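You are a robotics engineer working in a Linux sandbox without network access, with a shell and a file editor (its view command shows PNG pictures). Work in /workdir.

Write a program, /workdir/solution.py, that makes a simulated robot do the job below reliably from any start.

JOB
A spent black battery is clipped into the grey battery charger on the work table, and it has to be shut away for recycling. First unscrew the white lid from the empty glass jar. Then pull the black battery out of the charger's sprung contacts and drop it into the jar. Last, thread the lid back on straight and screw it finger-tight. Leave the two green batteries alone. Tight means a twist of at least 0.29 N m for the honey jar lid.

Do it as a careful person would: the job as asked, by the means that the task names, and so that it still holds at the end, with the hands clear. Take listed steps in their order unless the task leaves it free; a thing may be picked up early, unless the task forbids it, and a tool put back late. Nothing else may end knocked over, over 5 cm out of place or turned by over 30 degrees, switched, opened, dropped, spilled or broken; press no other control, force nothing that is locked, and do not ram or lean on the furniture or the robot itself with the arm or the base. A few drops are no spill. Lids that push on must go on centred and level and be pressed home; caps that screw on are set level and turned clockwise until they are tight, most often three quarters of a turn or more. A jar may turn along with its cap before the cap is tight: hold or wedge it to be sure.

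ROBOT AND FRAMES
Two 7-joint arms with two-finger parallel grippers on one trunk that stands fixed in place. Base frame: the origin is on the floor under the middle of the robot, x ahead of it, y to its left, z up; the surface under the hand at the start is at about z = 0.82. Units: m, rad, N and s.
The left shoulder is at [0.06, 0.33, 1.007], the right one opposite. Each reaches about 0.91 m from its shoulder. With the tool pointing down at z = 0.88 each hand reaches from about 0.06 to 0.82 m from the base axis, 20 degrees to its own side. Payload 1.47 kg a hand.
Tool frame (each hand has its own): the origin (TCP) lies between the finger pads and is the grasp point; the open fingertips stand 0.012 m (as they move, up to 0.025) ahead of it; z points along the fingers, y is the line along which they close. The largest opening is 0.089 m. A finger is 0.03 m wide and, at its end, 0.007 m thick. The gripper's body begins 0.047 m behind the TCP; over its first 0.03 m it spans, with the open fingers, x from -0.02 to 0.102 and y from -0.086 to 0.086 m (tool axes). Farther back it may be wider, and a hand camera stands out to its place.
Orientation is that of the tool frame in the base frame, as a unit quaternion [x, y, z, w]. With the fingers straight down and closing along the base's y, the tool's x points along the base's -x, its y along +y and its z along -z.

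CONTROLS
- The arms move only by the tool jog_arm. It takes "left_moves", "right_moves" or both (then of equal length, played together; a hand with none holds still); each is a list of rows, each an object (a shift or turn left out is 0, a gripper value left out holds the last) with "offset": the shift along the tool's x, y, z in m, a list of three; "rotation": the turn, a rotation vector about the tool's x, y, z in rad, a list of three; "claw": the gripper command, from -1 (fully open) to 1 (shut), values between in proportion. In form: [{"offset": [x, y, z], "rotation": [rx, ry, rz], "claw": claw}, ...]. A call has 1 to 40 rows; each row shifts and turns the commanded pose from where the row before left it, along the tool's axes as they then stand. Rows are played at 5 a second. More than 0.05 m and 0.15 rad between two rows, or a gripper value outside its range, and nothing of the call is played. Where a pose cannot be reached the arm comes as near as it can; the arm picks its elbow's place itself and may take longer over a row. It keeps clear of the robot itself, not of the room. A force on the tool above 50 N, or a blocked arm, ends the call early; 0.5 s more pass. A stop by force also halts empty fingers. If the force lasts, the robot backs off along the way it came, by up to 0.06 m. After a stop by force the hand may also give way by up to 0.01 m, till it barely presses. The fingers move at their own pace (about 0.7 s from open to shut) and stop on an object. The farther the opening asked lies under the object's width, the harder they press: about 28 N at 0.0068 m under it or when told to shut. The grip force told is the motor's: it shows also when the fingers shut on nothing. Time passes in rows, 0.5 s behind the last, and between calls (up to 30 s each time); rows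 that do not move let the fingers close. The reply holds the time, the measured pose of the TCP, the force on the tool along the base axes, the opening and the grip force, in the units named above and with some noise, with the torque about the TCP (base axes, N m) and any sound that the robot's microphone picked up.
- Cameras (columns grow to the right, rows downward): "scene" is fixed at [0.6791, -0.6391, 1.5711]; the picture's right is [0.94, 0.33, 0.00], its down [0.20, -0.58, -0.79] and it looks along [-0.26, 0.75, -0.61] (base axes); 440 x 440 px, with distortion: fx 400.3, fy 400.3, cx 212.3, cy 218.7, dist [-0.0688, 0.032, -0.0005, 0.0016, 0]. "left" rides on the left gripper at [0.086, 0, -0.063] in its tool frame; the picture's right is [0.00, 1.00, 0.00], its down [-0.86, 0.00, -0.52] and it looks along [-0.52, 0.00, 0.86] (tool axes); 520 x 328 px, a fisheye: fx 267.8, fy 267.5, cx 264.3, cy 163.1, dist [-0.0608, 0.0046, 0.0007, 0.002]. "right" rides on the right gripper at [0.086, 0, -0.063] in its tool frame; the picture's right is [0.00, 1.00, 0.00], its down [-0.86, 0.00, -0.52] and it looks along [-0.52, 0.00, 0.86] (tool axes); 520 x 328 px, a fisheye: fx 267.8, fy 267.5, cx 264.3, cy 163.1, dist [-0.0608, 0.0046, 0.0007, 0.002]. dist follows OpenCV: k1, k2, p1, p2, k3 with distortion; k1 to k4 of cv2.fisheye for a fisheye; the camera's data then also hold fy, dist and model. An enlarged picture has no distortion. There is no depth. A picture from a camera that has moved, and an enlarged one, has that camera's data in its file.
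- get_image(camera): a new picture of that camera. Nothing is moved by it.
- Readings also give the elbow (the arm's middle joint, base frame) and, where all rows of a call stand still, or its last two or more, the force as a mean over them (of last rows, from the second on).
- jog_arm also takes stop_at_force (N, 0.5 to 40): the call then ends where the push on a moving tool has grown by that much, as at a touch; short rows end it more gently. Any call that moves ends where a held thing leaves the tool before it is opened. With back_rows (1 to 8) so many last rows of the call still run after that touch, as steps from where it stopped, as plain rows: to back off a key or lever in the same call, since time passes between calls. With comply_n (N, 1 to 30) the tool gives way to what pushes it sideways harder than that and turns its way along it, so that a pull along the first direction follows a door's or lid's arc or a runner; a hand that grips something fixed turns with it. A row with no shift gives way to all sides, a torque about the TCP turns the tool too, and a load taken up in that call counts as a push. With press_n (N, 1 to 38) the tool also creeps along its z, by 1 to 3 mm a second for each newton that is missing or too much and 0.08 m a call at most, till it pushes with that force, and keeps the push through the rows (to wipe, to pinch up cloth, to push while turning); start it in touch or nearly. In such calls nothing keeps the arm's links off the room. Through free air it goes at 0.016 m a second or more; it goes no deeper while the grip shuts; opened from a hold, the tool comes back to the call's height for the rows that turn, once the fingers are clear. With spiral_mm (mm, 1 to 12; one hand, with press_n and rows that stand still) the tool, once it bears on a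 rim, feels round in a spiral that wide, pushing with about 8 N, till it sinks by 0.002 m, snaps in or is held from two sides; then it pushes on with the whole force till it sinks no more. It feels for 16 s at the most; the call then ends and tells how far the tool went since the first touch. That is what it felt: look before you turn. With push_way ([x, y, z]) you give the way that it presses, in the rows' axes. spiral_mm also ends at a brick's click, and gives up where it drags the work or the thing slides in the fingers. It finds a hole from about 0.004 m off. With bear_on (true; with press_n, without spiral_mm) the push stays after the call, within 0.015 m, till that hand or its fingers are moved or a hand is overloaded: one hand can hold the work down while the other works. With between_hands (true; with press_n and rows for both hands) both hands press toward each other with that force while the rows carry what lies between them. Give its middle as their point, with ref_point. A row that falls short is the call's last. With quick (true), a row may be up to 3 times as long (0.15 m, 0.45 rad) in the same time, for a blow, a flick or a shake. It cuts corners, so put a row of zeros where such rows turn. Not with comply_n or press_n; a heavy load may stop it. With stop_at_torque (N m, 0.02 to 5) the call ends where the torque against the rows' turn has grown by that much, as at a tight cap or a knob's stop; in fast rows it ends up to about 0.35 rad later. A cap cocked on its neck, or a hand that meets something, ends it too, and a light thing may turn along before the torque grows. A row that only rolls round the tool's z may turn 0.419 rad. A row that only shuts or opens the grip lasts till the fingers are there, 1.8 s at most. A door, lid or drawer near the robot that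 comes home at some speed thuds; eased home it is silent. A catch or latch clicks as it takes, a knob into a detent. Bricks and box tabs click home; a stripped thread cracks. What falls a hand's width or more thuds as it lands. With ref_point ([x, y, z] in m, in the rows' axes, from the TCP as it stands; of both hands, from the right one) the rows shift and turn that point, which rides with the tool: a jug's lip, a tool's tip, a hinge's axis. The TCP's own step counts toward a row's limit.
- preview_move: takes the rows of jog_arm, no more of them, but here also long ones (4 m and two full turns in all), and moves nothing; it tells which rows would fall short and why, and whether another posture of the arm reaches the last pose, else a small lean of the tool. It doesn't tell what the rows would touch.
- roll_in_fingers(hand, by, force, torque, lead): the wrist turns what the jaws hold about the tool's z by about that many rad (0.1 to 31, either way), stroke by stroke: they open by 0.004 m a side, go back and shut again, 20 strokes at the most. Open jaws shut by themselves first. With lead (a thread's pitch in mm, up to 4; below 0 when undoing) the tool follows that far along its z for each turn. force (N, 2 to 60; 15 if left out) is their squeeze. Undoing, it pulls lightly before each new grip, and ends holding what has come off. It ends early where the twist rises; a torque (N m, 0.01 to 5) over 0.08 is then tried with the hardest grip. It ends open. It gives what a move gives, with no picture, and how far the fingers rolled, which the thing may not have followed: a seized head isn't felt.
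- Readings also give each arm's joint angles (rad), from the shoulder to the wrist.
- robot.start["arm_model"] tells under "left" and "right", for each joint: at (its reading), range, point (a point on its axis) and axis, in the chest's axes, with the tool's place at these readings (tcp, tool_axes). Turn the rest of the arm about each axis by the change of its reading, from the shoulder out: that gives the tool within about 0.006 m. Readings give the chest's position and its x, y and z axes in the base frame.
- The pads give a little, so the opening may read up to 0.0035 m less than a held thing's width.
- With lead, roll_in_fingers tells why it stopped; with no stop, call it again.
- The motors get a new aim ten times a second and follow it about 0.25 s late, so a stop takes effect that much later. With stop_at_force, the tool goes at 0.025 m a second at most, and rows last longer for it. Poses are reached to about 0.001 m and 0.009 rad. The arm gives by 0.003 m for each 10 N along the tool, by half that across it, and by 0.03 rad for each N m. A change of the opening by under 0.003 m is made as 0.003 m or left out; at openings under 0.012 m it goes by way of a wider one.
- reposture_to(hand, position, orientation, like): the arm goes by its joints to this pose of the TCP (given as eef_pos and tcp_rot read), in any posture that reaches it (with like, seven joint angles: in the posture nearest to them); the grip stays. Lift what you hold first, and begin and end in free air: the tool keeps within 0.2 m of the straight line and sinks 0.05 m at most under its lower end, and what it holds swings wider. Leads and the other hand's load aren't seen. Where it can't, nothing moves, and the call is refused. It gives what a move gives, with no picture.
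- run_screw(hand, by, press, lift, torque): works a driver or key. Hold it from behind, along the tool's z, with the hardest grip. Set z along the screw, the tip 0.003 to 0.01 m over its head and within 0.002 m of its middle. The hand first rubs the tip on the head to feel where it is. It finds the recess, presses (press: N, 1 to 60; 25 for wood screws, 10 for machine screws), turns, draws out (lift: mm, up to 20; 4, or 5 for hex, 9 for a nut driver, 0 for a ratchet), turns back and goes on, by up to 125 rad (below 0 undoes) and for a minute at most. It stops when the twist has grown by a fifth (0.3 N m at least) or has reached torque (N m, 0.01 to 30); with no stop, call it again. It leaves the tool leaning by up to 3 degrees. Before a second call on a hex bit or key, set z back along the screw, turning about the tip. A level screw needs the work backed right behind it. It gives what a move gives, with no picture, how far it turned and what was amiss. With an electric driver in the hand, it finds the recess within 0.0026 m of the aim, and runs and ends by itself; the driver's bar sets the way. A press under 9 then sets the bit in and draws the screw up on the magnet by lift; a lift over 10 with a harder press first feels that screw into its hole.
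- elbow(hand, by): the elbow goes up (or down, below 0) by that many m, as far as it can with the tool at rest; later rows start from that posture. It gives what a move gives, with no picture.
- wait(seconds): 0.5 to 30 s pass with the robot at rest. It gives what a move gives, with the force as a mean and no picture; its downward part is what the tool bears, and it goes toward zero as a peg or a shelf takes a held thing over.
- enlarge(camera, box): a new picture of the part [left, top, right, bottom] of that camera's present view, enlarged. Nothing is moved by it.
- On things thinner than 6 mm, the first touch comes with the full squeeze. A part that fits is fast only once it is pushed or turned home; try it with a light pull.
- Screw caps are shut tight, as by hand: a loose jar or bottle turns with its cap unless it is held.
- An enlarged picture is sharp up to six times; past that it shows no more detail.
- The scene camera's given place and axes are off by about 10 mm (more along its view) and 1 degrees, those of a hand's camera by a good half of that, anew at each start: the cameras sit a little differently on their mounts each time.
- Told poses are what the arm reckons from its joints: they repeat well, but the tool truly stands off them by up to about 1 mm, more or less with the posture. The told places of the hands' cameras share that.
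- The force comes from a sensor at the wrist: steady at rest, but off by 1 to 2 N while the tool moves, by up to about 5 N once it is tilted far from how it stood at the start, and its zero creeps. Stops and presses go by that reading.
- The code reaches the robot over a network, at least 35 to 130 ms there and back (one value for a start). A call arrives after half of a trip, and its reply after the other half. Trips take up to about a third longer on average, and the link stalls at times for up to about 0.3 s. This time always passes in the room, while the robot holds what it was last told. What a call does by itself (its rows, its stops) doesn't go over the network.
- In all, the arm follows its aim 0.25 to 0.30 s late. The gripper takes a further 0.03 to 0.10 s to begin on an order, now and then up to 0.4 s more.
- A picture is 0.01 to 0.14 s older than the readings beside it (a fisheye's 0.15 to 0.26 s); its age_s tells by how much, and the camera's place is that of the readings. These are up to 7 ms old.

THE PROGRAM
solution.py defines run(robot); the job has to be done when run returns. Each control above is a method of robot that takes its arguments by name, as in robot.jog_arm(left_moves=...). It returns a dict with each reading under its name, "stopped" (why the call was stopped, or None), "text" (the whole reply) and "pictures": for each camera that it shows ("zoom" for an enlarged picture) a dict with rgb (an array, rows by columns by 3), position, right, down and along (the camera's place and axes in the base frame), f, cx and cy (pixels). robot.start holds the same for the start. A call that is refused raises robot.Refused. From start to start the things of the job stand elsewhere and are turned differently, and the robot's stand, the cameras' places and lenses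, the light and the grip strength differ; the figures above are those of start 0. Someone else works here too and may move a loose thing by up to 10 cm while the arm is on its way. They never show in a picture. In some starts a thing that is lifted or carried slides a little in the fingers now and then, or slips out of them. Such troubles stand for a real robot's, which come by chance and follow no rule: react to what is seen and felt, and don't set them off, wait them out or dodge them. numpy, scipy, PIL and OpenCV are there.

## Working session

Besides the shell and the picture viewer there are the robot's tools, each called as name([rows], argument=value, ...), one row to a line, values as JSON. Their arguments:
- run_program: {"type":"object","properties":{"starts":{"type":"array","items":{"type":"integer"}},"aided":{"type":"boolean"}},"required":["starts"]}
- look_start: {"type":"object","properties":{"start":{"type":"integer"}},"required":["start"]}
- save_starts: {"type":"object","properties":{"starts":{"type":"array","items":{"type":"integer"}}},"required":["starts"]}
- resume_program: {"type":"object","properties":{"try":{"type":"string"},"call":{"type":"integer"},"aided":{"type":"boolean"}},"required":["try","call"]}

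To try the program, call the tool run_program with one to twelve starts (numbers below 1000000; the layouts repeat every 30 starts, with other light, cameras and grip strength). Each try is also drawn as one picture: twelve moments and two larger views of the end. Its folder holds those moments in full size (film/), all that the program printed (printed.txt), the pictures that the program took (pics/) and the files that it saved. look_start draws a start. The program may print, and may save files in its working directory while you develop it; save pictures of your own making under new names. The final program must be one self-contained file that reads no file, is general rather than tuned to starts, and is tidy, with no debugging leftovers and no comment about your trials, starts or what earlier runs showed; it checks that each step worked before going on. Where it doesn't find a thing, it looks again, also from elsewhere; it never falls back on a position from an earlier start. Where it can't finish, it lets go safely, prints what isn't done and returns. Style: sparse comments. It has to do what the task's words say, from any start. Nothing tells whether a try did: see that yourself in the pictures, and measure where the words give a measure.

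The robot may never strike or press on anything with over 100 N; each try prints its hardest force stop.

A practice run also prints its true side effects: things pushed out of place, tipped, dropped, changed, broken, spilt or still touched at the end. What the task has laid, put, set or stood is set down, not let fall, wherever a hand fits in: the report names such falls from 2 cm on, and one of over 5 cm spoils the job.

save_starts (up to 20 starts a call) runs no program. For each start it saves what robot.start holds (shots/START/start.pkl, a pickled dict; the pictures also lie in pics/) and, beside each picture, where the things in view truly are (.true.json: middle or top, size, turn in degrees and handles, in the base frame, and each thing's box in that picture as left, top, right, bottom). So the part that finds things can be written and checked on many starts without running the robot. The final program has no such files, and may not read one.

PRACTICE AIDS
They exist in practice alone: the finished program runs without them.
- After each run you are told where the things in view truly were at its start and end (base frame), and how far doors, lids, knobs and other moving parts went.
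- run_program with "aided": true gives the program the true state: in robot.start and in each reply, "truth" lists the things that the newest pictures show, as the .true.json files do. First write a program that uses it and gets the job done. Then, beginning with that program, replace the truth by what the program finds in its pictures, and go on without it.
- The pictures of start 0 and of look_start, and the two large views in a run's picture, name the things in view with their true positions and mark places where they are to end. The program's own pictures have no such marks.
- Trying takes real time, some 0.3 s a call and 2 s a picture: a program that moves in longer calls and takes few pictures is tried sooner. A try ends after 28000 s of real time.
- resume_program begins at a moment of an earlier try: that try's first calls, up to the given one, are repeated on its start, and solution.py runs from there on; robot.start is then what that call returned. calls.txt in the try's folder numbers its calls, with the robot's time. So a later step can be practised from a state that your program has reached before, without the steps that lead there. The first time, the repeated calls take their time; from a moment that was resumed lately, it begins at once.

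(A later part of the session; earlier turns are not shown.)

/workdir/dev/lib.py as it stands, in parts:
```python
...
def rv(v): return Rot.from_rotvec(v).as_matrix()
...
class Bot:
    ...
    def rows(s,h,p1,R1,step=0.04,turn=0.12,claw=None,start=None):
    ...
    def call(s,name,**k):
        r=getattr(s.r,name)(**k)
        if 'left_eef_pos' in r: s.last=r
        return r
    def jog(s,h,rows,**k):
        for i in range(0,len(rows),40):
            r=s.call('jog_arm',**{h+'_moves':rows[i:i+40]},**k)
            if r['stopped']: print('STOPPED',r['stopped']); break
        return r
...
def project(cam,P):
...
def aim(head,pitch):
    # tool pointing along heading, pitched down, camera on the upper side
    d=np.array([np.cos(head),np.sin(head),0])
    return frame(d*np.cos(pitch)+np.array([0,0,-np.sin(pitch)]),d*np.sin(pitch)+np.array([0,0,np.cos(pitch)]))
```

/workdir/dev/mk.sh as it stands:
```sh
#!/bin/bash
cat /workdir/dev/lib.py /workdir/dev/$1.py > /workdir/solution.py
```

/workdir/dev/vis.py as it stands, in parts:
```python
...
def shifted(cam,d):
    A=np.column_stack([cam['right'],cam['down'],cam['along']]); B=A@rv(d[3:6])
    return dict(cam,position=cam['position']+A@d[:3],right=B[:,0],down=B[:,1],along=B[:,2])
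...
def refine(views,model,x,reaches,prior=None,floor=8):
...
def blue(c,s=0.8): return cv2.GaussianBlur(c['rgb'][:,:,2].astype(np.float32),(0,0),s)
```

```bash
cd /workdir/dev; cat > t1.py <<'EOF'
import pickle,json,numpy as np
from vis import *
np.set_printoptions(precision=3,suppress=True,linewidth=200)
L=[];Rr=[]
for s in range(40):
    d=pickle.load(open(f'../shots/{s}/start.pkl','rb'))
    L.append(d['left_eef_pos']+d['left_tcp_rot']+d['left_joint angles']);Rr.append(d['right_eef_pos']+d['right_tcp_rot']+d['right_joint angles'])
for a in (L,Rr):
    a=np.array(a); print(a.min(0));print(a.max(0)); print(np.round(a[:30,-1],1))
print([k for k in d]); print(d['arm_model']['left']['range'])
for s in (0,1,2,3,4,5,8,18):
    o=pickle.load(open(f'../runs/007_start{s}/e5.pkl','rb'))
    print(s,o['jar'][:2],[o[k][3] and o[k][3]['centre'][:2] for k in ('l1','l3')])
EOF
python3 t1.py; cat a6.py | head -40
```

```text
[ 0.3   -0.029  1.119 -0.003  1.    -0.003 -0.001 -1.429 -0.749 -0.574  1.037 -0.356  1.543 -2.567]
[0.459 0.413 1.248 0.003 1.    0.001 0.002 1.487 0.202 0.881 1.983 0.361 2.025 2.587]
[-2.5 -2.3 -2.5 -2.5 -2.4 -2.4 -2.4 -2.6 -2.4 -2.4 -2.5 -2.5 -2.5 -2.4 -2.5 -2.5 -2.5 -2.5 -2.5 -2.5 -2.4 -2.3 -2.5 -2.3 -2.6 -2.5 -2.3 -2.6 -2.3 -2.5]
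[ 0.293 -0.467  1.141 -0.002  1.    -0.001 -0.003 -1.457 -0.728 -0.55   1.386 -0.291  1.588 -2.492]
[ 0.405 -0.032  1.248  0.002  1.     0.001  0.001  1.365 -0.056  0.794  2.019  0.344  2.061  2.599]
[-2.5  2.6 -2.4 -2.4 -2.5 -2.4 -2.4 -2.5 -2.5 -2.5 -2.4 -2.5 -2.4 -2.5 -2.4 -2.4 -2.4 -2.4 -2.4 -2.4 -2.5 -2.5 -2.4 -2.3 -2.5 -2.4 -2.4 -2.5  2.5 -2.4]
['stopped', 'text', 'time', 'left_eef_pos', 'left_tcp_rot', 'left_contact_force', 'left_wrist_torque', 'left_finger_gap', 'left_grasp_force', 'left_joint angles', 'left_elbow', 'right_eef_pos', 'right_tcp_rot', 'right_contact_force', 'right_wrist_torque', 'right_finger_gap', 'right_grasp_force', 'right_joint angles', 'right_elbow', 'chest position', 'chest axes', 'pictures', 'arm_model']
[[-3.05433, 3.05433], [-2.02458, 2.05949], [-3.05433, 3.05433], [-0.05236, 3.15905], [-3.05433, 3.05433], [-1.65806, 3.10669], [-3.05433, 3.05433]]
0 [ 0.378 -0.088] [[0.378, -0.088], [0.378, -0.088]]
1 [ 0.32  -0.257] [[0.32, -0.257], [0.32, -0.257]]
2 [ 0.258 -0.11 ] [[0.258, -0.11], [0.258, -0.11]]
3 [ 0.499 -0.057] [[0.499, -0.057], [0.499, -0.057]]
4 [0.373 0.026] [[0.373, 0.026], [0.373, 0.026]]
5 [ 0.315 -0.007] [[0.315, -0.007], [0.315, -0.007]]
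8 [0.284 0.123] [[0.284, 0.123], [0.284, 0.123]]
18 [ 0.534 -0.101] [[0.534, -0.101], [0.534, -0.101]]
import sys; sys.path.insert(0,'dev')
from vis import *
cal=pickle.load(open('dev/cal.pkl','rb'))
rows=[]
for s in [1,2,3,4,5,8]:
    o=pickle.load(open(f'runs/007_start{s}/e5.pkl','rb')); row=[]
    for k in ('survey','b1','b2','b3','b4'):
        c=shifted(o[k][0],cal[s,'left']); im=c['rgb'][:,:,::-1].copy()
        u=project(c,o['bat'])[0]
        sc=3 if k=='survey' else 0.9
        M=np.array([[sc,0,150-sc*u[0]],[0,sc,150-sc*u[1]]]); im=cv2.warpAffine(im,M,(300,300),flags=cv2.INTER_CUBIC)
        for y in (-0.025,0,0.025):
            v=(project(c,o['bat']+[0,y,0])[0]-u)*sc+150; cv2.circle(im,tuple(np.round(v).astype(int)),2,(0,255,0),-1)
        row.append(im)
    rows.append(np.hstack(row))
cv2.imwrite('dev/v.png',np.vstack(rows))
```

```bash
cd /workdir/dev; cat > t2.py <<'EOF'
from vis import *
import json
np.set_printoptions(precision=4,suppress=True,linewidth=200)
cal=pickle.load(open('cal.pkl','rb')); d=cal[0,'right']
e7=pickle.load(open('../runs/009_start0/e7.pkl','rb')); e4=pickle.load(open('../runs/006_start0/e4.pkl','rb')); e5=pickle.load(open('../runs/007_start0/e5.pkl','rb'))
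a,b=e5['right',-1][0],e5['right',-1,'raw'][0]; print(a['along'],b['along'],a['cx'],a['cy'],a['f'],[k for k in a],[k for k in b])
th=np.linspace(0,2*np.pi,72,endpoint=False); N=np.stack([np.cos(th),np.sin(th),0*th],-1); T=np.cross(Z,N)
def model(x,cam):
    P=x[:3]+N*x[3]; side=((cam['position']-P)*N).sum(1)>0
    Q=x[:3]+N*x[5]; s2=((cam['position']-Q)*N).sum(1)<0
    return np.r_[P-np.outer(side,Z)*x[4],Q-np.outer(s2,Z)*x[4]],np.r_[T,T],np.r_[-N,N]
ims=[]
for V in ([e7['in'][0],e7['in2'][0]],[e4['open'][0],e4['open2'][0]]):
    views=[(shifted(c,d),blue(c)) for c in V]
    x,r,w=refine(views,model,[0.379,-0.088,0.916,0.028,0.003,0.025],(0.003,0.002,0.001,0.0007))
    print(x,np.median(abs(r))*1000,w.mean())
    for c,_ in views:
        im=c['rgb'][:,:,::-1].copy()
        for u in project(c,model(x,c)[0]): cv2.circle(im,tuple(np.round(u).astype(int)),1,(0,0,255),-1)
        ims.append(im)
cv2.imwrite('v.png',np.hstack(ims[:3]))
for f in ['../shots/0/pics/000_left.true.json','../shots/0/pics/000_right.true.json']+[f'../shots/{s}/pics/000_scene.true.json' for s in range(12)]:
    try: t=json.load(open(f))
    except Exception as e: continue
    for o in (t if isinstance(t,list) else t['things']):
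        if o['name'] in('card shredder','battery charger','battery tester') and 'size' in o: print(f[9:12],o['name'],o['centre'],o['size'],o['yaw'])
EOF
python3 t2.py
```

```text
[-0.0024 -0.1548 -0.988 ] [-0.0024 -0.1548 -0.988 ] 260.5 137.1 286.3 ['position', 'right', 'down', 'along', 'f', 'cx', 'cy', 'age_s', 'rgb'] ['position', 'right', 'down', 'along', 'f', 'cx', 'cy', 'fy', 'dist', 'model', 'age_s', 'rgb']
[ 0.3803 -0.0892  0.9122  0.0297  0.0019  0.0266] 0.12365628520318565 0.97865784
[ 0.3795 -0.0891  0.9126  0.0296  0.0018  0.0266] 0.09407947167699632 0.9677992
1/p battery tester [0.62, -0.11, 0.838] [0.09, 0.12, 0.036] -90.0
8/p battery tester [0.67, -0.06, 0.838] [0.09, 0.12, 0.036] -90.0
```

View /workdir/dev/v.png

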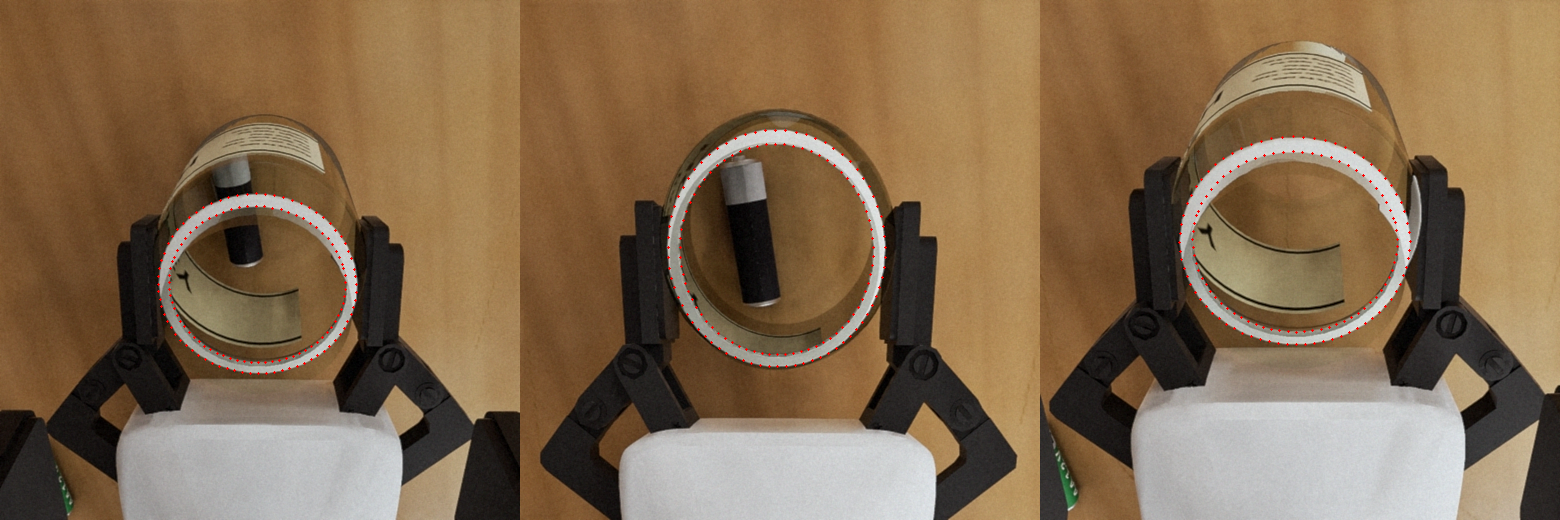

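```bash
cd /workdir; python3 - <<'EOF'
import pickle,numpy as np
for s in range(40):
    d=pickle.load(open(f'shots/{s}/start.pkl','rb'))
    l,r=d['left_joint angles'],d['right_joint angles']
    if l[6]>0 or r[6]>0 or l[0]<0 or r[0]<-0.8: print(s,d['left_eef_pos'],np.round(l,1),d['right_eef_pos'],np.round(r,1))
EOF
cat > dev/e9.py <<'EOF'
def run(robot):
    b=Bot(robot)
    RD=aim(-np.pi/2,np.pi/2)
    like={'left':[0.34,-0.51,-0.08,2.28,-0.04,1.38,-1.29],'right':[-0.09,-0.53,0,2.21,0,1.47,1.48]}
    for h,y in (('left',0.33),('right',-0.33)):
        b.jog(h,b.rows(h,[0.38,y,1.18],None))
    for h,y in (('left',0.33),('right',-0.33)):
        t=b.last['time']
        try:
            r=b.call('reposture_to',hand=h,position=[0.38,y,1.15],orientation=Rot.from_matrix(RD).as_quat().tolist(),like=like[h])
            print(h,r['stopped'],r[h+'_eef_pos'],r[h+'_joint angles'],r['time']-t)
        except robot.Refused as e: print('refused',e)
    for p,R in (([0.815,0.03,0.875],rv([0,-0.1,0])@RD),([0.765,0.03,0.875],rv([0,-0.4,0])@RD),([0.284,0.123,0.882],aim(-1.0,0.2))):
        r=robot.preview_move(left_moves=b.rows('left',p,R,0.1,0.4))
        print({k:v for k,v in r.items()})
EOF
bash dev/mk.sh e9
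```

```text
1 [0.3908, -0.0234, 1.1188] [ 0.7  0.   0.1  1.6 -0.   1.5 -2.3] [0.3438, -0.3558, 1.1726] [-1.  -0.7  0.5  1.9  0.3  1.8  2.6]
28 [0.3908, -0.0169, 1.1639] [ 0.7  0.1  0.1  1.4 -0.   1.7 -2.3] [0.3229, -0.3996, 1.2464] [-1.1 -0.6  0.4  1.6  0.3  2.   2.5]
31 [0.3187, -0.0294, 1.1835] [ 1.  -0.  -0.   1.5  0.   1.7 -2.2] [0.4049, -0.4673, 1.2462] [-1.5 -0.3  0.8  1.4  0.2  1.9  2.5]
38 [0.445, 0.4129, 1.1535] [-1.4 -0.5  0.9  1.7  0.4  1.7  2.6] [0.3877, -0.0577, 1.2129] [ 0.6 -0.1  0.1  1.4  0.   1.8 -2.4]
```

run_program(starts=[1])

```text
start 1: the program ran to its end; ended at 9 s after 7 calls; force stops 0; side effects: none; picture: runs/011_start1/film.png
truly, at the start (base frame, m): honey jar middle [0.32, -0.257, 0.874], turned -173.0 degrees; alkaline battery middle [0.715, 0.03, 0.853], turned 90.0 degrees; honey jar lid middle [0.32, -0.257, 0.924], turned -173.0 degrees; rechargeable battery middle [0.479, 0.0, 0.827], turned -91.0 degrees; rechargeable battery middle [0.524, 0.0, 0.827], turned -98.0 degrees; test bay sprung contact middle [0.585, -0.086, 0.851], slid to -0.0 (shut 0.0, open 0.005); expired library card middle [0.5, 0.11, 0.82], turned -100.0 degrees; battery tester test button middle [0.625, -0.11, 0.847], slid to -0.0 (shut 0.0, open 0.003); battery tester middle [0.62, -0.11, 0.838], turned -90.0 degrees; expired pool card middle [0.61, 0.11, 0.82], turned -82.0 degrees; coloured pencil middle [0.583, -0.22, 0.824], turned 179.0 degrees; mobile phone middle [0.58, -0.4, 0.824], turned -100.0 degrees; coloured pencil middle [0.583, -0.26, 0.824], turned 179.0 degrees; coin middle [0.522, -0.52, 0.821], turned -173.0 degrees; coloured pencil middle [0.583, -0.3, 0.824], turned 178.0 degrees; permit form middle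 [0.55, 0.26, 0.82], its own corners [[0.44, 0.326, 0.82], [0.45, 0.179, 0.82], [0.66, 0.194, 0.82], [0.65, 0.341, 0.82]], 100% lying open
truly, at the end (base frame, m): honey jar middle [0.32, -0.257, 0.874], turned -173.0 degrees; alkaline battery middle [0.715, 0.03, 0.853], turned 90.0 degrees; honey jar lid middle [0.32, -0.257, 0.924], turned -173.0 degrees; permit form middle [0.55, 0.26, 0.82], its own corners [[0.44, 0.326, 0.82], [0.45, 0.179, 0.82], [0.66, 0.194, 0.82], [0.65, 0.341, 0.82]], 100% lying open; coloured pencil middle [0.583, -0.3, 0.824], turned 178.0 degrees; mobile phone middle [0.58, -0.4, 0.824], turned -100.0 degrees; coloured pencil middle [0.583, -0.26, 0.824], turned 179.0 degrees; coloured pencil middle [0.583, -0.22, 0.824], turned 179.0 degrees; coin middle [0.522, -0.52, 0.821], turned -173.0 degrees; expired library card middle [0.5, 0.11, 0.82], turned -100.0 degrees; coin middle [0.515, -0.579, 0.821], turned 120.0 degrees; coin middle [0.593, -0.519, 0.821], turned 28.0 degrees; test bay sprung contact middle [0.585, -0.086, 0.851], slid to -0.0 (shut 0.0, open 0.005); battery tester test button middle [0.625, -0.11, 0.847], slid to -0.0 (shut 0.0, open 0.003)
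truly, parts that move: test bay sprung contact slides from 0 (shut) to 5 (open) mm: -0 at the start, -0 to -0 on the way, -0 at the end; battery tester test button slides from 0 (shut) to 3 (open) mm: -0 at the start, -0 to -0 on the way, -0 at the end; card shredder power switch slides from 0 (shut) to 12 (open) mm: 0 at the start, 0 to 0 on the way, 0 at the end
left None [0.3802, 0.3302, 1.1501] [0.155, -0.489, -0.105, 1.97, -0.051, 1.66, -1.51] 2.4999999999999996
right None [0.3804, -0.33, 1.1493] [-0.084, -0.489, 0.058, 1.974, 0.028, 1.653, 1.539] 2.0999999999999996
{'stopped': None, 'text': 'left hand would fall short: row 6 (row 6: the arm is stretched; short by 0.1 m and 0.0 rad; no clear posture reaches the last pose from here)', 'left hand would fall short': 'row 6 (row 6: the arm is stretched; short by 0.1 m and 0.0 rad; no clear posture reaches the last pose from here)', 'pictures': {}}
{'stopped': None, 'text': 'every row is in reach', 'every row is in reach': '', 'pictures': {}}
{'stopped': None, 'text': 'left hand would fall short: row 3, 4 (row 3: joint 2, 4 at its end (1 is at the shoulder); short by 0.01 m and 0.035 rad; no clear posture reaches the last pose from here; it does with the tool turned by [-0.035, 0.035, -0.262] rad about the base axes)', 'left hand would fall short': 'row 3, 4 (row 3: joint 2, 4 at its end (1 is at the shoulder); short by 0.01 m and 0.035 rad; no clear posture reaches the last pose from here; it does with the tool turned by [-0.035, 0.035, -0.262] rad about the base axes)', 'pictures': {}}
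```

Create /workdir/dev/main.py:
```python
"""Unscrew the jar's lid, drop the black battery into the jar and screw the lid back on.

The left hand holds the jar and fetches the battery; the right hand works the lid.
"""
import copy

import cv2
import numpy as np
from scipy.optimize import least_squares
from scipy.spatial.transform import Rotation

UP = np.array([0.0, 0.0, 1.0])
TABLE = 0.82

JAR_WIDTH = 0.069
JAR_GRIP = TABLE + 0.066
RIM = TABLE + 0.108
COLLAR_TOP = TABLE + 0.0924
SHUT_TOP = TABLE + 0.1104
LID_WIDTH = 0.059
LID_HEIGHT = 0.015
LID_GRIP = 0.0085  # TCP above the top of the lid
THREAD_PITCH = 0.004
THREAD_RISE = 0.0035
TIGHT = 0.45
CELL_WIDTH = 0.0145
CELL_LENGTH = 0.05

OPEN = 0.089
CARRY = 0.965
SIDE_PITCH = np.radians(12)
ATTEMPTS = 5


class Mishap(Exception):
    """A step went wrong and may be tried again."""


# Geometry

def unit(vector):
    return np.asarray(vector, float) / np.linalg.norm(vector)


def turn(vector):
    return Rotation.from_rotvec(vector).as_matrix()


def turn_of(matrix):
    return Rotation.from_matrix(matrix).as_rotvec()


def level(heading):
    return np.array([np.cos(heading), np.sin(heading), 0.0])


def at_height(point, z):
    return np.array([point[0], point[1], z])


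def apart(a, b):
    return np.hypot(a[0] - b[0], a[1] - b[1])


def frame(z, x):
    z = unit(z)
    x = unit(x - z * (x @ z))
    return np.column_stack([x, np.cross(z, x), z])


def aim(heading, pitch):
    """Tool axes that point along a heading, pitched down, with the camera on top."""
    ahead = level(heading)
    return frame(ahead * np.cos(pitch) - UP * np.sin(pitch), ahead * np.sin(pitch) + UP * np.cos(pitch))


def circle(count):
    return np.array([level(a) for a in np.linspace(0, 2 * np.pi, count, endpoint=False)])


def patch(radius, step=0.002):
    steps = np.arange(-radius, radius + step, step)
    return np.array([[x, y, 0.0] for x in steps for y in steps if np.hypot(x, y) <= radius])


def fingertip(gap):
    """How far the fingertips stand ahead of the TCP at this opening."""
    return np.sqrt(0.055 ** 2 - (gap / 2 - 0.009) ** 2) - 0.030


DOWN = aim(-np.pi / 2, np.pi / 2)


# Pictures

def sample(image, pixels):
    flat = np.asarray(pixels, np.float32).reshape(-1, 1, 2)
    parts = [cv2.remap(image, flat[i:i + 30000], None, cv2.INTER_LINEAR,
                       borderMode=cv2.BORDER_CONSTANT, borderValue=(np.nan,) * 3)
             for i in range(0, len(flat), 30000)]
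    return np.concatenate(parts).reshape(pixels.shape[:-1] + image.shape[2:])


class View:
    """A hand camera's picture and the place it was taken from."""

    def __init__(self, picture):
        self.rgb = cv2.GaussianBlur(np.asarray(picture['rgb'], np.float32), (0, 0), 0.7)
        self.position = np.array(picture['position'], float)
        self.axes = np.column_stack([picture[name] for name in ('right', 'down', 'along')])
        self.focal = np.array([picture['f'], picture.get('fy', picture['f'])])
        self.centre = np.array([picture['cx'], picture['cy']])
        self.fisheye = picture['dist'] if picture.get('model') == 'fisheye' else None

    def remounted(self, error):
        view = copy.copy(self)
        view.position = self.position + self.axes @ error[:3]
        view.axes = self.axes @ turn(error[3:])
        return view

    def project(self, points):
        local = (points - self.position) @ self.axes
        if self.fisheye is None:
            return local[..., :2] / np.maximum(local[..., 2:], 1e-6) * self.focal + self.centre
        radius = np.linalg.norm(local[..., :2], axis=-1, keepdims=True) + 1e-12
        angle = np.arctan2(radius, local[..., 2:])
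        bent = angle * (1 + sum(k * angle ** (2 * i + 2) for i, k in enumerate(self.fisheye)))
        return local[..., :2] * bent / radius * self.focal + self.centre

    def colours(self, points):
        return sample(self.rgb, self.project(points))

    def normals(self, points, tangents, brighter):
        """Pixels of outline points, and their unit normals toward the brighter side."""
        pixels = self.project(points)
        along = self.project(points + 1e-4 * tangents) - pixels
        across = np.stack([along[:, 1], -along[:, 0]], -1)
        across /= np.linalg.norm(across, axis=1, keepdims=True) + 1e-12
        side = ((self.project(points + 1e-4 * brighter) - pixels) * across).sum(1, keepdims=True)
        return pixels, across * np.sign(side)

    def edges(self, outline, channels, reach):
        """The strongest rising edge within reach pixels of each outline point."""
        pixels, normals = self.normals(*outline)
        steps = np.arange(-reach - 1, reach + 1.01, 0.5)
        profile = sample(self.rgb, pixels[:, None] + normals[:, None] * steps[:, None]) @ channels
        rise = np.nan_to_num(profile[:, 4:] - profile[:, :-4])
        peak = np.clip(rise.argmax(1), 1, rise.shape[1] - 2)
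        before, top, after = (rise[np.arange(len(peak)), peak + i] for i in (-1, 0, 1))
        fraction = np.clip(0.5 * (before - after) / np.minimum(before - 2 * top + after, -1e-6), -1, 1)
        return pixels + normals * (steps[peak + 2] + 0.5 * fraction)[:, None], normals, top


class Plan:
    """A picture laid flat on a level plane, as log brightness of its weakest and strongest channel."""

    def __init__(self, view, middle, half, step):
        self.step = step
        self.margin = int(0.04 / step)
        count = int(half / step) + self.margin
        steps = np.arange(-count, count + 1) * step
        points = middle + np.stack(np.meshgrid(steps, steps, [0.0], indexing='ij'), -1)[:, :, 0]
        rgb = view.colours(points)
        self.white, self.light = np.log(rgb.min(-1) + 15), np.log(rgb.max(-1) + 15)
        self.points = self.shifted(points, np.zeros(2))

    def shifted(self, layer, offset):
        row, column = self.margin + np.round(offset[:2] / self.step).astype(int)
        size = len(layer) - 2 * self.margin
        return layer[row:row + size, column:column + size]

    def peaks(self, score, floor, count):
        score = score.astype(np.float32)
        width = 2 * int(0.006 / self.step) + 1
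        tops = np.argwhere((score >= cv2.dilate(score, np.ones((width, width)))) & (score > floor))
        chosen = []
        for top in sorted(map(tuple, tops), key=lambda index: -score[index]):
            if all(apart(self.points[top], self.points[other]) > 0.01 for other in chosen):
                chosen.append(top)
            if len(chosen) == count:
                break
        return chosen


def contrast(bright, dark, limit, least=0.0):
    return np.clip(np.nan_to_num(bright - dark), least, limit)


class Disc:
    """A white disc, or a ring if it has a bore. State: middle of its top, and optionally its tilt."""

    channels = np.array([0.0, 0.0, 1.0])
    reaches = (0.004, 0.002, 0.001, 0.0007)
    size = 0.045
    radius = 0.0296

    def __init__(self, depth, bore=None):
        self.depth, self.bore = depth, bore

    def candidates(self, view, middle, half, count):
        plan = Plan(view, middle, half, 0.0015)
        spokes = circle(24)
        score = 0
        for spoke in spokes:
            def white(radius):
                return plan.shifted(plan.white, spoke * radius)
            outside = white(self.radius + 0.005)
            if self.bore:
                score += contrast(white(self.radius - 0.0015), np.maximum(outside, white(self.bore - 0.005)), 0.4)
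            else:
                score += contrast(np.minimum(white(self.radius - 0.004), white(self.radius / 3)), outside, 0.4)
        return [plan.points[top] for top in plan.peaks(score / len(spokes) / 0.4, 0.4, count)]

    def outline(self, state, view):
        axes = turn(np.r_[state[3:], 0.0]) if len(state) > 3 else np.eye(3)
        spokes = circle(72) @ axes.T
        tangents = np.cross(axes[:, 2], spokes)
        parts = []
        for radius, inward in ((self.radius, 1), (self.bore, -1)):
            if radius:
                points = state[:3] + spokes * radius
                wall_seen = ((view.position - points) * spokes).sum(1) * inward > 0
                parts.append((points - np.outer(wall_seen, axes[:, 2]) * self.depth, tangents, -inward * spokes))
        return [np.concatenate(part) for part in zip(*parts)]

    def looks_right(self, state, view):
        if self.bore:
            return True
        face = view.colours(state[:3] + patch(0.8 * self.radius, 0.004))
        return np.mean(face.min(-1) > 0.7 * np.nanmax(face.max(-1))) > 0.75


class Cell:
    """A lying AA cell: black body, pale band. State: its middle and the heading of the band."""

    channels = np.full(3, 1 / 3)
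    reaches = (0.002, 0.0012, 0.0007)
    size = 0.04
    radius, band, foot = 0.0075, 0.0112, -0.023

    def candidates(self, view, middle, half, count):
        plan = Plan(view, middle + 0.004 * UP, half, 0.001)
        headings = np.linspace(0, 2 * np.pi, 48, endpoint=False)
        scores = []
        for heading in headings:
            def at(layer, along, across=0.0):
                return plan.shifted(layer, level(heading) * along + level(heading + np.pi / 2) * across)
            band = np.min([at(plan.white, 0.0165, b) for b in (-0.004, 0, 0.004)], 0)
            body = np.max([at(plan.light, a, b) for a in (-0.017, -0.006, 0.006) for b in (-0.004, 0.004)], 0)
            score = contrast(band, body, 1.0, -1.0) + contrast(at(plan.light, -0.024), body, 0.6)
            for side in (-0.0115, 0.0115):
                score += 0.5 * contrast(band, at(plan.white, 0.0165, side), 0.6)
                score += 0.25 * sum(contrast(at(plan.light, a, side), body, 0.5) for a in (-0.015, 0.003))
            scores.append(score)
        best = np.argmax(scores, 0)
        return [np.r_[plan.points[top] - 0.004 * UP, headings[best[top]]]
                for top in plan.peaks(np.max(scores, 0), 1.1, count)]

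    def bearings(self, state, view):
        axis = level(state[3])
        toward = view.position - state[:3]
        toward -= axis * (toward @ axis)
        return axis, unit(toward), np.cross(axis, unit(toward)), np.linalg.norm(toward)

    def outline(self, state, view):
        axis, toward, across, distance = self.bearings(state, view)
        near = self.radius / distance
        rows = []
        for side in (1, -1):
            flank = side * across * np.sqrt(1 - near ** 2) + toward * near
            rows += [(axis * a + flank * self.radius, axis, -flank) for a in np.linspace(0.013, 0.020, 6)]
            rows += [(axis * a + flank * self.radius, axis, flank) for a in np.linspace(-0.02, 0.008, 6)]
        for a, brighter in ((self.band, axis), (self.foot, -axis)):
            for angle in np.linspace(-1, 1, 9):
                spoke = toward * np.cos(angle) + across * np.sin(angle)
                rows.append((axis * a + spoke * self.radius, np.cross(axis, spoke), brighter))
        points, tangents, brighter = map(np.array, zip(*rows))
        return points + state[:3], tangents, brighter

    def looks_right(self, state, view):
        axis, toward, across, _ = self.bearings(state, view)

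        def colour(stations):
            return np.median([view.colours(state[:3] + axis * a + (toward * 0.85 + across * b) * self.radius)
                              for a in stations for b in (-0.5, 0, 0.5)], 0)
        body, band = colour(np.linspace(-0.019, 0.007, 7)), colour((0.014, 0.016, 0.018))
        return body.max() < 0.55 * band.min() and np.ptp(body) < 0.15 * band.max()


SHUT_LID = Disc(0.0197)
LID = Disc(LID_HEIGHT)
COLLAR = Disc(0.002, bore=0.0266)
CELL = Cell()


def fit(shape, state, views):
    """Fit a shape's outline to the edges in the views; also gives the share of it that was seen."""
    for reach in shape.reaches:
        found = []
        for view in views:
            scale = view.focal[0] / np.linalg.norm(state[:3] - view.position)
            pixels, normals, rise = view.edges(shape.outline(state, view), shape.channels,
                                               max(2, round(reach * scale)))
            found.append((pixels, normals / scale, np.clip((rise - 4) / 20, 0, 1)))
        weights = np.concatenate([weight for _, _, weight in found])

        def misses(trial):
            return np.concatenate([((view.project(shape.outline(trial, view)[0]) - pixels) * normals).sum(1)
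                                   for view, (pixels, normals, _) in zip(views, found)])
        start = state
        state = least_squares(lambda trial: np.r_[misses(trial) * weights, (trial - start) * 1e-3], start,
                              loss='cauchy', f_scale=max(reach / 6, 2e-4), x_scale='jac', max_nfev=15).x
    return state, np.mean((weights > 0.15) & (abs(misses(state)) < 0.0005))


def finger_outline(gap):
    """Edges of both fingers that the hand's own camera sees, in the tool frame."""
    edges = (([-0.01476, 0, -0.030], [-0.01476, 0, -0.006], 16, [0, -1, 0]),
             ([-0.010, 0, -0.0007], [0.009, 0, -0.0007], 12, [0, -1, 0]),
             ([0.015, 0.003, -0.00094], [0.015, 0.005, -0.00094], 5, [0, 0, 1]),
             ([0.01576, 0.00696, -0.010], [0.01576, 0.00696, -0.004], 6, [0, 1, 0]))
    rows = [np.array([point + [0, gap / 2, fingertip(gap)], unit(np.subtract(b, a)), brighter]) * [1, side, 1]
            for side in (1, -1) for a, b, count, brighter in edges for point in np.linspace(a, b, count)]
    return [np.array(part) for part in zip(*rows)]


def mount_error(views, outlines):
    """Shift and turn of a camera that lay the fingers' outlines on its pictures, and the share that fits."""
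    red = np.array([1.0, 0.0, 0.0])
    shifts = np.stack(np.meshgrid(*[np.arange(-r, r + 1e-6, 0.0015) for r in (0.018, 0.018, 0.027)]), -1)
    shifts = shifts.reshape(-1, 3)
    score = 0
    for view, outline in zip(views, outlines):
        probe = view.normals(*outline)[1] * view.focal * 0.015
        pixels = view.project(outline[0] - (shifts @ view.axes.T)[:, None])
        image = np.log(cv2.GaussianBlur(view.rgb[:, :, 0], (0, 0), view.focal[0] * 0.006) + 20)
        score += np.nan_to_num(sample(image, pixels + probe) - sample(image, pixels - probe)).sum(1)
    error = np.r_[shifts[score.argmax()], 0, 0, 0]
    for reach in (0.025, 0.012, 0.006, 0.005):
        found = [view.remounted(error).edges(outline, red, max(3, round(reach * view.focal[0])))
                 for view, outline in zip(views, outlines)]

        def misses(trial):
            return np.concatenate([((view.remounted(trial).project(outline[0]) - pixels) * normals).sum(1)[rise > 20]
                                   for view, outline, (pixels, normals, rise) in zip(views, outlines, found)])
        error = least_squares(lambda trial: np.r_[misses(trial), trial[3:] / 0.02], error, loss='cauchy',
                              f_scale=reach * 80, x_scale=[1e-3] * 3 + [1e-2] * 3).x
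    return error, (abs(misses(error)) < 1).sum() / sum(len(outline[0]) for outline in outlines)


def tint(rgb):
    return np.diff(np.log(rgb + 10), axis=-1)


def unlike_table(view, points, table_points):
    """Which of the points differ in colour from the bare table."""
    table = np.nanmedian(tint(view.colours(table_points)), 0)
    return ~(np.linalg.norm(tint(view.colours(points)) - table, axis=-1) < 0.5 * np.linalg.norm(table))


# Hands

class Hand:
    def __init__(self, robot, readings, side, home, posture):
        self.robot, self.readings, self.side = robot, readings, side
        self.home, self.posture = np.array(home), posture
        self.mount = np.zeros(6)
        self.load = None  # width of what the hand keeps hold of

    def read(self, name):
        return np.array(self.readings[f'{self.side}_{name}'])

    @property
    def position(self):
        return self.read('eef_pos')

    @property
    def axes(self):
        return Rotation.from_quat(self.read('tcp_rot')).as_matrix()

    def call(self, control, **arguments):
        try:
            reply = getattr(self.robot, control)(**arguments)
        except self.robot.Refused as refusal:
            raise Mishap(f'{control} was refused: {refusal}')
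        self.readings.update(reply)
        return reply

    def jog(self, rows, **options):
        """Play the rows; gives the reason if they were cut short."""
        for first in range(0, len(rows), 40):
            stopped = self.call('jog_arm', **{f'{self.side}_moves': rows[first:first + 40]}, **options)['stopped']
            if self.load and self.read('finger_gap') < 0.5 * self.load:
                self.load = None
                raise Mishap(f'the {self.side} hand lost what it held')
            if stopped:
                return stopped
        return None

    def rows(self, poses):
        poses = [(self.position, self.axes)] + poses
        return [{'offset': (axes.T @ (after - before)).tolist(), 'rotation': turn_of(axes.T @ turned).tolist()}
                for (before, axes), (after, turned) in zip(poses, poses[1:])]

    @staticmethod
    def line(start, end, step):
        shift, swing = end[0] - start[0], turn_of(end[1] @ start[1].T)
        count = int(max(np.linalg.norm(shift) / step, np.linalg.norm(swing) / 0.12)) + 1
        return [(start[0] + shift * part, turn(swing * part) @ start[1]) for part in np.arange(1, count + 1) / count]

    def path(self, position, axes, step):
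        return self.rows(self.line((self.position, self.axes), (position, axes), step))

    def reaches(self, *poses):
        way = [(self.position, self.axes), *poses]
        rows = self.rows([pose for start, end in zip(way, way[1:]) for pose in self.line(start, end, 0.05)])
        return 'every row is in reach' in self.call('preview_move', **{f'{self.side}_moves': rows[:40]})['text']

    def move(self, position, axes, step=0.035, within=0.004, **options):
        for _ in range(4):
            miss, twist = np.linalg.norm(self.position - position), np.linalg.norm(turn_of(axes @ self.axes.T))
            if miss < within and twist < 0.02:
                return
            stopped = self.jog(self.path(position, axes, step), **options)
            if stopped:
                raise Mishap(f'the {self.side} hand was stopped: {stopped}')
        if np.linalg.norm(self.position - position) > 0.005:
            raise Mishap(f'the {self.side} hand cannot get to its place')

    def travel(self, position, axes, height=CARRY):
        """Move by way of a safe height."""
        self.move(at_height(self.position, max(self.position[2], height)), self.axes)
        self.move(at_height(position, max(position[2], height)), axes)
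        self.move(position, axes)

    def feel(self, position, axes, force=3):
        """Creep toward a pose; tells whether something was touched on the way."""
        return self.jog(self.path(position, axes, 0.0015), stop_at_force=force) is not None

    def twist(self, centre, angle, step, **options):
        """Turn anticlockwise about the upright through centre, following the thread."""
        count = int(abs(angle) / step) + 1
        return self.jog(self.rows([(centre + turn(UP * a) @ (self.position - centre) + UP * THREAD_PITCH * a / 2 / np.pi,
                                    turn(UP * a) @ self.axes) for a in angle * np.arange(1, count + 1) / count]),
                        **options)

    def settle(self):
        self.call('wait', seconds=0.5)

    def open(self, gap=OPEN):
        self.load = None
        self.jog([{'claw': 1 - 2 * gap / OPEN}])

    def grip(self, width, slack=0.003):
        self.jog([{'claw': 1}])
        self.settle()
        if abs(self.read('finger_gap') - width) > slack:
            raise Mishap(f'the {self.side} fingers closed to {self.read("finger_gap")} m')

    def back_off(self):
        """Draw back along the fingers and rise clear of everything on the table."""
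        if self.position[2] < 1.0:
            self.move(self.position - 0.07 * self.axes[:, 2], self.axes)
            self.move(at_height(self.position, max(self.position[2], 1.0)), self.axes)

    def rest(self):
        self.back_off()
        self.move(self.home, DOWN)

    def look(self):
        self.settle()
        return View(self.call('get_image', camera=self.side)['pictures'][self.side]).remounted(self.mount)

    def enlarge(self, box):
        return View(self.call('enlarge', camera=self.side, box=[int(v) for v in box])['pictures']['zoom'])

    def close_up(self, view, point, size):
        height, width = view.rgb.shape[:2]
        half = np.clip(view.focal[0] * size / np.linalg.norm(point - view.position), 40, height / 2)
        middle = np.clip(view.project(point), half, [width - half, height - half])
        return self.enlarge([*(middle - half), *(middle + half)]).remounted(self.mount)

    def sight(self, shape, middle, half, slack=0.012):
        """State and close-up of the best match within half of middle and slack of its height, or None."""
        view = self.look()
        best, best_share = None, 0.6
        for guess in shape.candidates(view, middle, half, 5):
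            close = self.close_up(view, guess[:3], shape.size)
            state, share = fit(shape, (shape.candidates(close, guess[:3], 0.006, 1) + [guess])[0], [close])
            if share > best_share and abs(state[2] - middle[2]) < slack and shape.looks_right(state, close):
                best, best_share = (state, close), share
            if best_share > 0.8:
                break
        return best

    def measure(self, shape, guess, name, slack=0.012):
        seen = self.sight(shape, guess[:3], 0.02, slack)
        if seen is None:
            raise Mishap(f'{name} is not where it was')
        return seen

    def calibrate(self, position):
        """Find how the camera sits on its mount, from pictures of the fingers."""
        best = 0.0
        for shift in (0.0, 0.06, -0.06):
            self.move(np.add(position, [shift, 0, 0]), aim(-np.pi / 2, np.radians(50)))
            views, outlines = [], []
            for gap, box in ((0.024, [200, 150, 328, 290]), (0.06, [150, 150, 378, 300]), (OPEN, [100, 150, 428, 328])):
                self.open(gap)
                self.settle()
                views.append(self.enlarge(box))
                points, tangents, brighter = [part @ self.axes.T for part in finger_outline(self.read('finger_gap'))]
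                outlines.append((points + self.position, tangents, brighter))
            error, share = mount_error(views, outlines)
            if share > best:
                self.mount, best = error, share
            if best > 0.7:
                return
        if best < 0.4:
            raise Mishap(f'the {self.side} camera does not make out its fingers')


# The job

class Job:
    def __init__(self, robot):
        readings = dict(robot.start)
        self.left = Hand(robot, readings, 'left', [0.37, 0.38, 1.12], [0.3, -0.5, -0.1, 2.1, 0.0, 1.5, -1.3])
        self.right = Hand(robot, readings, 'right', [0.38, -0.38, 1.12], [-0.1, -0.5, 0.0, 2.1, 0.0, 1.5, 1.5])
        self.jar = None
        self.heading = None  # of the left hand at the jar
        self.collar = None
        self.parking = None
        self.shut_top = None

    def prepare(self):
        for hand in (self.left, self.right):
            hand.move(at_height(hand.home, 1.17), hand.axes)
        for hand in (self.left, self.right):
            hand.call('reposture_to', hand=hand.side, position=at_height(hand.home, 1.15).tolist(),
                      orientation=Rotation.from_matrix(DOWN).as_quat().tolist(), like=hand.posture)
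        for hand, y in ((self.left, 0.25), (self.right, -0.42)):
            hand.calibrate([0.38, y, 1.01])
            hand.rest()

    def search(self, shape, height, last, name):
        """Find a disc with the right camera: near where it was last seen, else all over the table."""
        lookouts = [(0.38, y) for y in (-0.22, -0.02, -0.42)] + [(0.52, -0.1), (0.3, 0.08), (0.52, -0.4), (0.38, -0.6)]
        if last is not None:
            lookouts.insert(0, (last[0], last[1] - 0.08))
        for x, y in lookouts:
            lookout = np.array([max(x, 0.3), y, height + 0.18])
            lookout[2] = max(lookout[2], 1.06)
            if self.right.reaches((lookout, DOWN)):
                self.right.travel(lookout, DOWN)
                seen = self.right.sight(shape, np.array([x, y + 0.05, height]), 0.24)
                if seen:
                    return seen[0]
        raise Mishap(f'{name} was not found')

    def locate_jar(self, shape):
        """Find the jar and leave the right camera watching it."""
        height = COLLAR_TOP if shape is COLLAR else SHUT_TOP
        self.jar = self.search(shape, height, self.jar, 'the jar')
        self.right.travel(at_height(self.jar + [0, -0.09, 0], 1.06), DOWN)
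        self.jar = self.right.measure(shape, self.jar, 'the jar')[0]

    def watch_jar(self, shape):
        close = self.right.close_up(self.right.look(), self.jar, shape.size)
        state, share = fit(shape, self.jar, [close])
        if share < 0.4 or apart(state, self.jar) > 0.005:
            raise Mishap('the jar has moved')

    def beside_jar(self, heading, back, height):
        return at_height(self.jar - back * level(heading), height), aim(heading, SIDE_PITCH)

    def choose_heading(self, *stations):
        for heading in np.radians([-100, -110, -90, -120, -80, -70, -60]):
            if self.left.reaches(*[self.beside_jar(heading, *station) for station in stations]):
                return heading
        raise Mishap('the left hand cannot reach the jar')

    def hold_jar(self, shape):
        left = self.left
        if left.load:
            return
        self.locate_jar(shape)
        stations = (0.11, 1.0), (0.075, JAR_GRIP), (0.009, JAR_GRIP)
        self.heading = self.choose_heading(*stations)
        for station in stations[:2]:
            left.move(*self.beside_jar(self.heading, *station))
            self.watch_jar(shape)
        left.move(*self.beside_jar(self.heading, *stations[2]), step=0.02, within=0.002)
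        left.grip(JAR_WIDTH)
        left.load = JAR_WIDTH

    def bare_spot(self):
        """A free place on the table, to the right of the jar, that the right hand reaches."""
        wish = np.array([np.clip(self.jar[0], 0.36, 0.40), self.jar[1] - 0.15, TABLE])
        self.right.travel(at_height(wish + [0, -0.01, 0], 1.08), DOWN)
        view = self.right.look()
        spots = [spot for spot in wish + patch(0.12, 0.015) if spot[0] > 0.32 and spot[1] < self.jar[1] - 0.125]
        for spot in sorted(spots, key=lambda spot: apart(spot, wish)):
            if (unlike_table(view, spot + patch(0.06, 0.004), wish + patch(0.09, 0.01)).mean() < 0.01
                    and self.right.reaches((spot + 0.02 * UP, DOWN))):
                return spot
        raise Mishap('there is no room for the lid')

    def over_jar(self, shape, height, name):
        self.right.travel(at_height(self.jar, height + 0.05), DOWN)
        return self.right.sight(shape, at_height(self.jar, height), 0.03)

    def stroke_limits(self):
        """Turns from DOWN, anticlockwise, between which the right hand clears the left one and its own stop."""
        middle = self.heading + np.pi / 2
        wrist = self.right.read('joint angles')[6] + turn_of(self.right.axes @ DOWN.T)[2]
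        low = max(middle - 0.55, wrist - 2.7)
        return low, max(middle + 0.55, low + 0.4)

    def take_lid(self, top, angle):
        right = self.right
        right.open(LID_WIDTH + 0.014)
        axes = turn(UP * angle) @ DOWN
        right.move(at_height(top, max(right.position[2], top[2] + LID_GRIP)), axes, within=0.0007)
        right.move(top + LID_GRIP * UP, axes, step=0.005, within=0.0007, stop_at_force=10)
        right.settle()
        force, torque = right.read('mean force'), right.read('wrist_torque')
        right.grip(LID_WIDTH)
        return force[2], torque[2]

    def unscrew(self, top):
        right = self.right
        low, high = self.stroke_limits()
        turned = 0.0
        while turned < 5 * np.pi:
            rise = min(THREAD_PITCH * turned / 2 / np.pi, THREAD_RISE)
            force, _ = self.take_lid(top + rise * UP, low)
            right.twist(top, high - low, 0.14)
            turned += high - low
            if turned > 4:
                right.jog(right.path(right.position + 0.004 * UP, right.axes, 0.002))
                right.settle()
                if right.read('mean force')[2] - force > -1.2:
                    right.load = LID_WIDTH
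                    right.move(at_height(right.position, CARRY), right.axes, step=0.005, stop_at_force=8)
                    return
                right.jog(right.path(right.position - 0.004 * UP, right.axes, 0.004))
        raise Mishap('the lid does not come off')

    def park_lid(self):
        right = self.right
        right.travel(self.parking + (LID_HEIGHT + LID_GRIP + 0.02) * UP, DOWN)
        if not right.feel(self.parking + (LID_HEIGHT - 0.002) * UP, DOWN):
            raise Mishap('the table was not felt under the lid')
        right.open(LID_WIDTH + 0.02)
        right.back_off()
        right.open()

    def uncover(self):
        """Leave the held jar without a lid, and measure where its neck is."""
        if self.right.load:
            self.park_lid()
        lid = self.over_jar(SHUT_LID, SHUT_TOP, 'the lid')
        if lid:
            self.shut_top = self.shut_top or lid[0][2]
            self.parking = self.bare_spot()
            self.right.travel(at_height(lid[0], SHUT_TOP + 0.04), DOWN)
            self.unscrew(lid[0])
            self.park_lid()
        collar = self.over_jar(COLLAR, COLLAR_TOP + 0.015, 'the neck')
        if collar is None:
            raise Mishap('the open neck of the jar is not to be seen')
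        self.jar = collar[0]

    def open_jar(self):
        self.hold_jar(SHUT_LID)
        self.uncover()
        self.right.rest()
        self.left.open()
        self.left.back_off()

    def find_cell(self):
        left = self.left
        for x, y in ((0.64, 0.03), (0.46, 0.08), (0.62, -0.12), (0.44, -0.08), (0.46, 0.26), (0.68, 0.1)):
            lookout, axes = np.array([x, y, 1.06]), turn([0, -1.5 * max(x - 0.34, 0), 0]) @ DOWN
            if left.reaches((lookout, axes)):
                left.move(lookout, axes)
                seen = left.sight(CELL, np.array([x + 0.05, y + 0.03, TABLE + 0.025]), 0.2, slack=0.035)
                if seen:
                    return seen[0]
        raise Mishap('the black battery was not found')

    def cell_grasp(self, cell):
        """Tool axes that take the cell across its middle."""
        axis = level(cell[3])
        axis = axis if axis @ level(np.radians(-60)) > 0 else -axis
        outward = unit(at_height(cell[:3] - [0.06, 0.33, 0], 0))
        across = np.cross(UP, axis) * np.sign(np.cross(UP, axis) @ outward)
        # On the charger the hand leans, so that the far finger passes over the wall of the bay.
        leans = (0.35, 0.42, 0.5) if cell[2] > TABLE + 0.018 else (0.0, 0.15, 0.3)
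        for pitch in (0.0, 0.2, 0.4):
            for lean in leans:
                axes = frame(-UP + across * np.tan(lean) + axis * np.sign(axis @ outward) * np.tan(pitch), axis)
                if self.left.reaches(*[(cell[:3] - axes[:, 2] * back, axes) for back in (0.12, 0.012)]):
                    return axes
        raise Mishap('the black battery is out of reach')

    def pick_cell(self):
        left = self.left
        cell = self.find_cell()
        axes = self.cell_grasp(cell)
        left.move(cell[:3] - 0.12 * axes[:, 2], axes)
        cell, far = left.measure(CELL, cell, 'the battery')
        left.move(cell[:3] - 0.06 * axes[:, 2], axes)
        cell, near = left.measure(CELL, cell, 'the battery')
        both, share = fit(CELL, cell, [far, near])
        cell = both if share > 0.6 else cell
        axes = frame(axes[:, 2], level(cell[3]) * np.sign(level(cell[3]) @ axes[:, 0]))
        left.open(CELL_WIDTH + 0.008)
        middle = cell[:3] - fingertip(CELL_WIDTH) * axes[:, 2]
        left.move(middle - 0.010 * axes[:, 2], axes, step=0.015, within=0.0006)
        if left.feel(middle + 0.0042 * axes[:, 2], axes):
            left.jog([{'offset': [0, 0, -0.0007]}])
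        left.grip(CELL_WIDTH, 0.002)
        left.load = CELL_WIDTH
        left.move(left.position + 0.02 * UP, axes, step=0.005)
        left.move(at_height(left.position, CARRY), axes)

    def drop_cell(self):
        left = self.left
        self.locate_jar(COLLAR)
        left.move(np.array([min(left.position[0], 0.6), left.position[1], CARRY]), left.axes)
        tip = fingertip(CELL_WIDTH) - 0.004
        stations = (0.1, CARRY + 0.02), (tip, CARRY + 0.02), (tip, RIM + 0.025)
        heading = self.choose_heading(*stations)
        left.move(*self.beside_jar(heading, *stations[0]))
        for station in stations[1:]:
            self.watch_jar(COLLAR)
            left.move(*self.beside_jar(heading, *station), step=0.02)
        left.open(CELL_WIDTH + 0.015)
        left.move(*self.beside_jar(heading, 0.04, 1.0))
        left.open()
        return heading

    def cell_in_jar(self, heading):
        self.left.move(at_height(self.jar - 0.03 * level(heading), 1.0), aim(heading, np.radians(45)))
        self.jar, view = self.left.measure(COLLAR, self.jar, 'the jar')
        bottom = at_height(self.jar, TABLE + 0.01) + patch(0.028)
        return unlike_table(view, bottom, bottom).mean() > 0.06

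    def move_cell(self):
        if not self.left.load:
            self.right.rest()
            self.pick_cell()
        heading = self.drop_cell()
        self.right.rest()
        if not self.cell_in_jar(heading):
            raise Mishap('the battery is not in the jar')
        self.left.rest()

    def fetch_lid(self):
        right = self.right
        top = self.search(LID, TABLE + LID_HEIGHT, self.parking, 'the lid')
        right.travel(top + 0.05 * UP, DOWN)
        top = right.measure(LID, top, 'the lid')[0]
        self.take_lid(at_height(top, TABLE + LID_HEIGHT), 0.0)
        right.load = LID_WIDTH

    def held_lid(self):
        """Middle of the held lid's top, and the turn that would level it."""
        right = self.right
        top = right.measure(LID, right.position - LID_GRIP * UP, 'the lid in the hand', slack=0.02)
        state, share = fit(LID, np.r_[top[0], 0, 0], [top[1]])
        return state[:3], turn(-np.r_[state[3:], 0])

    def seat_lid(self):
        right = self.right
        low, high = self.stroke_limits()
        right.travel(at_height(self.jar, CARRY), turn(UP * high) @ DOWN)
        top, levelling = self.held_lid()
        axes = levelling @ right.axes
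        seat = at_height(self.jar, self.shut_top + THREAD_RISE) + levelling @ (right.position - top)
        right.move(seat + 0.012 * UP, axes, step=0.01, within=0.0005)
        if not right.feel(seat - 0.005 * UP, axes) or right.position[2] > seat[2] + 0.003:
            right.move(at_height(right.position, CARRY), axes)
            raise Mishap('the lid does not sit on the neck')
        right.load = None

    def screw_on(self):
        right = self.right
        low, high = self.stroke_limits()
        right.jog(right.path(right.position - 0.0007 * UP, right.axes, 0.001))
        right.twist(self.jar, low - high, 0.1, stop_at_torque=0.3)
        turned = high - low
        while turned < 4 * np.pi:
            rise = max(THREAD_RISE - THREAD_PITCH * turned / 2 / np.pi, 0)
            _, idle = self.take_lid(at_height(self.jar, self.shut_top + rise), high)
            angle, torque = high, 0.0
            while angle > low:
                step = 0.025 if torque > 0.15 else 0.13
                right.twist(self.jar, -step, 0.05)
                angle -= step
                turned += step
                torque = right.read('wrist_torque')[2] - idle
                if torque > TIGHT:
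                    right.settle()
                    if right.read('wrist_torque')[2] - idle > TIGHT:
                        return turned
        raise Mishap('the lid does not get tight')

    def close_jar(self):
        self.hold_jar(COLLAR)
        self.uncover()
        self.fetch_lid()
        self.seat_lid()
        turned = self.screw_on()
        self.right.open()
        self.right.back_off()
        lid = self.over_jar(SHUT_LID, SHUT_TOP, 'the lid')
        if lid is None or turned < np.pi or abs(lid[0][2] - self.shut_top) > 0.002:
            raise Mishap('the lid is not down straight')

    def withdraw(self):
        """Take the hands that hold nothing out of the way."""
        for hand in (self.right, self.left):
            if not hand.load:
                hand.open(min(hand.read('finger_gap') + 0.015, OPEN))
                hand.rest()
                hand.open()

    def let_go(self):
        if self.right.load:
            self.park_lid()
        if self.left.load == CELL_WIDTH:
            spot = self.bare_spot()
            self.right.rest()
            self.left.travel(spot + 0.05 * UP, DOWN)
            self.left.feel(spot + 0.02 * UP, DOWN)
        self.left.load = None
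        self.withdraw()


def succeeds(step, job):
    for _ in range(ATTEMPTS):
        try:
            step()
            return True
        except Mishap as mishap:
            print(f'Trouble: {mishap}')
        try:
            job.withdraw()
        except Mishap as mishap:
            print(f'Trouble: {mishap}')
    return False


def run(robot):
    job = Job(robot)
    steps = [(job.prepare, 'getting ready'), (job.open_jar, 'opening the jar'),
             (job.move_cell, 'dropping the battery into the jar'), (job.close_jar, 'screwing the lid on')]
    while steps and succeeds(steps[0][0], job):
        steps.pop(0)
    undone = [name for _, name in steps]
    if not succeeds(job.let_go, job):
        undone.append('clearing the hands')
    print('Not done: ' + ', '.join(undone) if undone else 'The battery is shut in the jar.')
```

```text
New file created successfully at /workdir/dev/main.py
```

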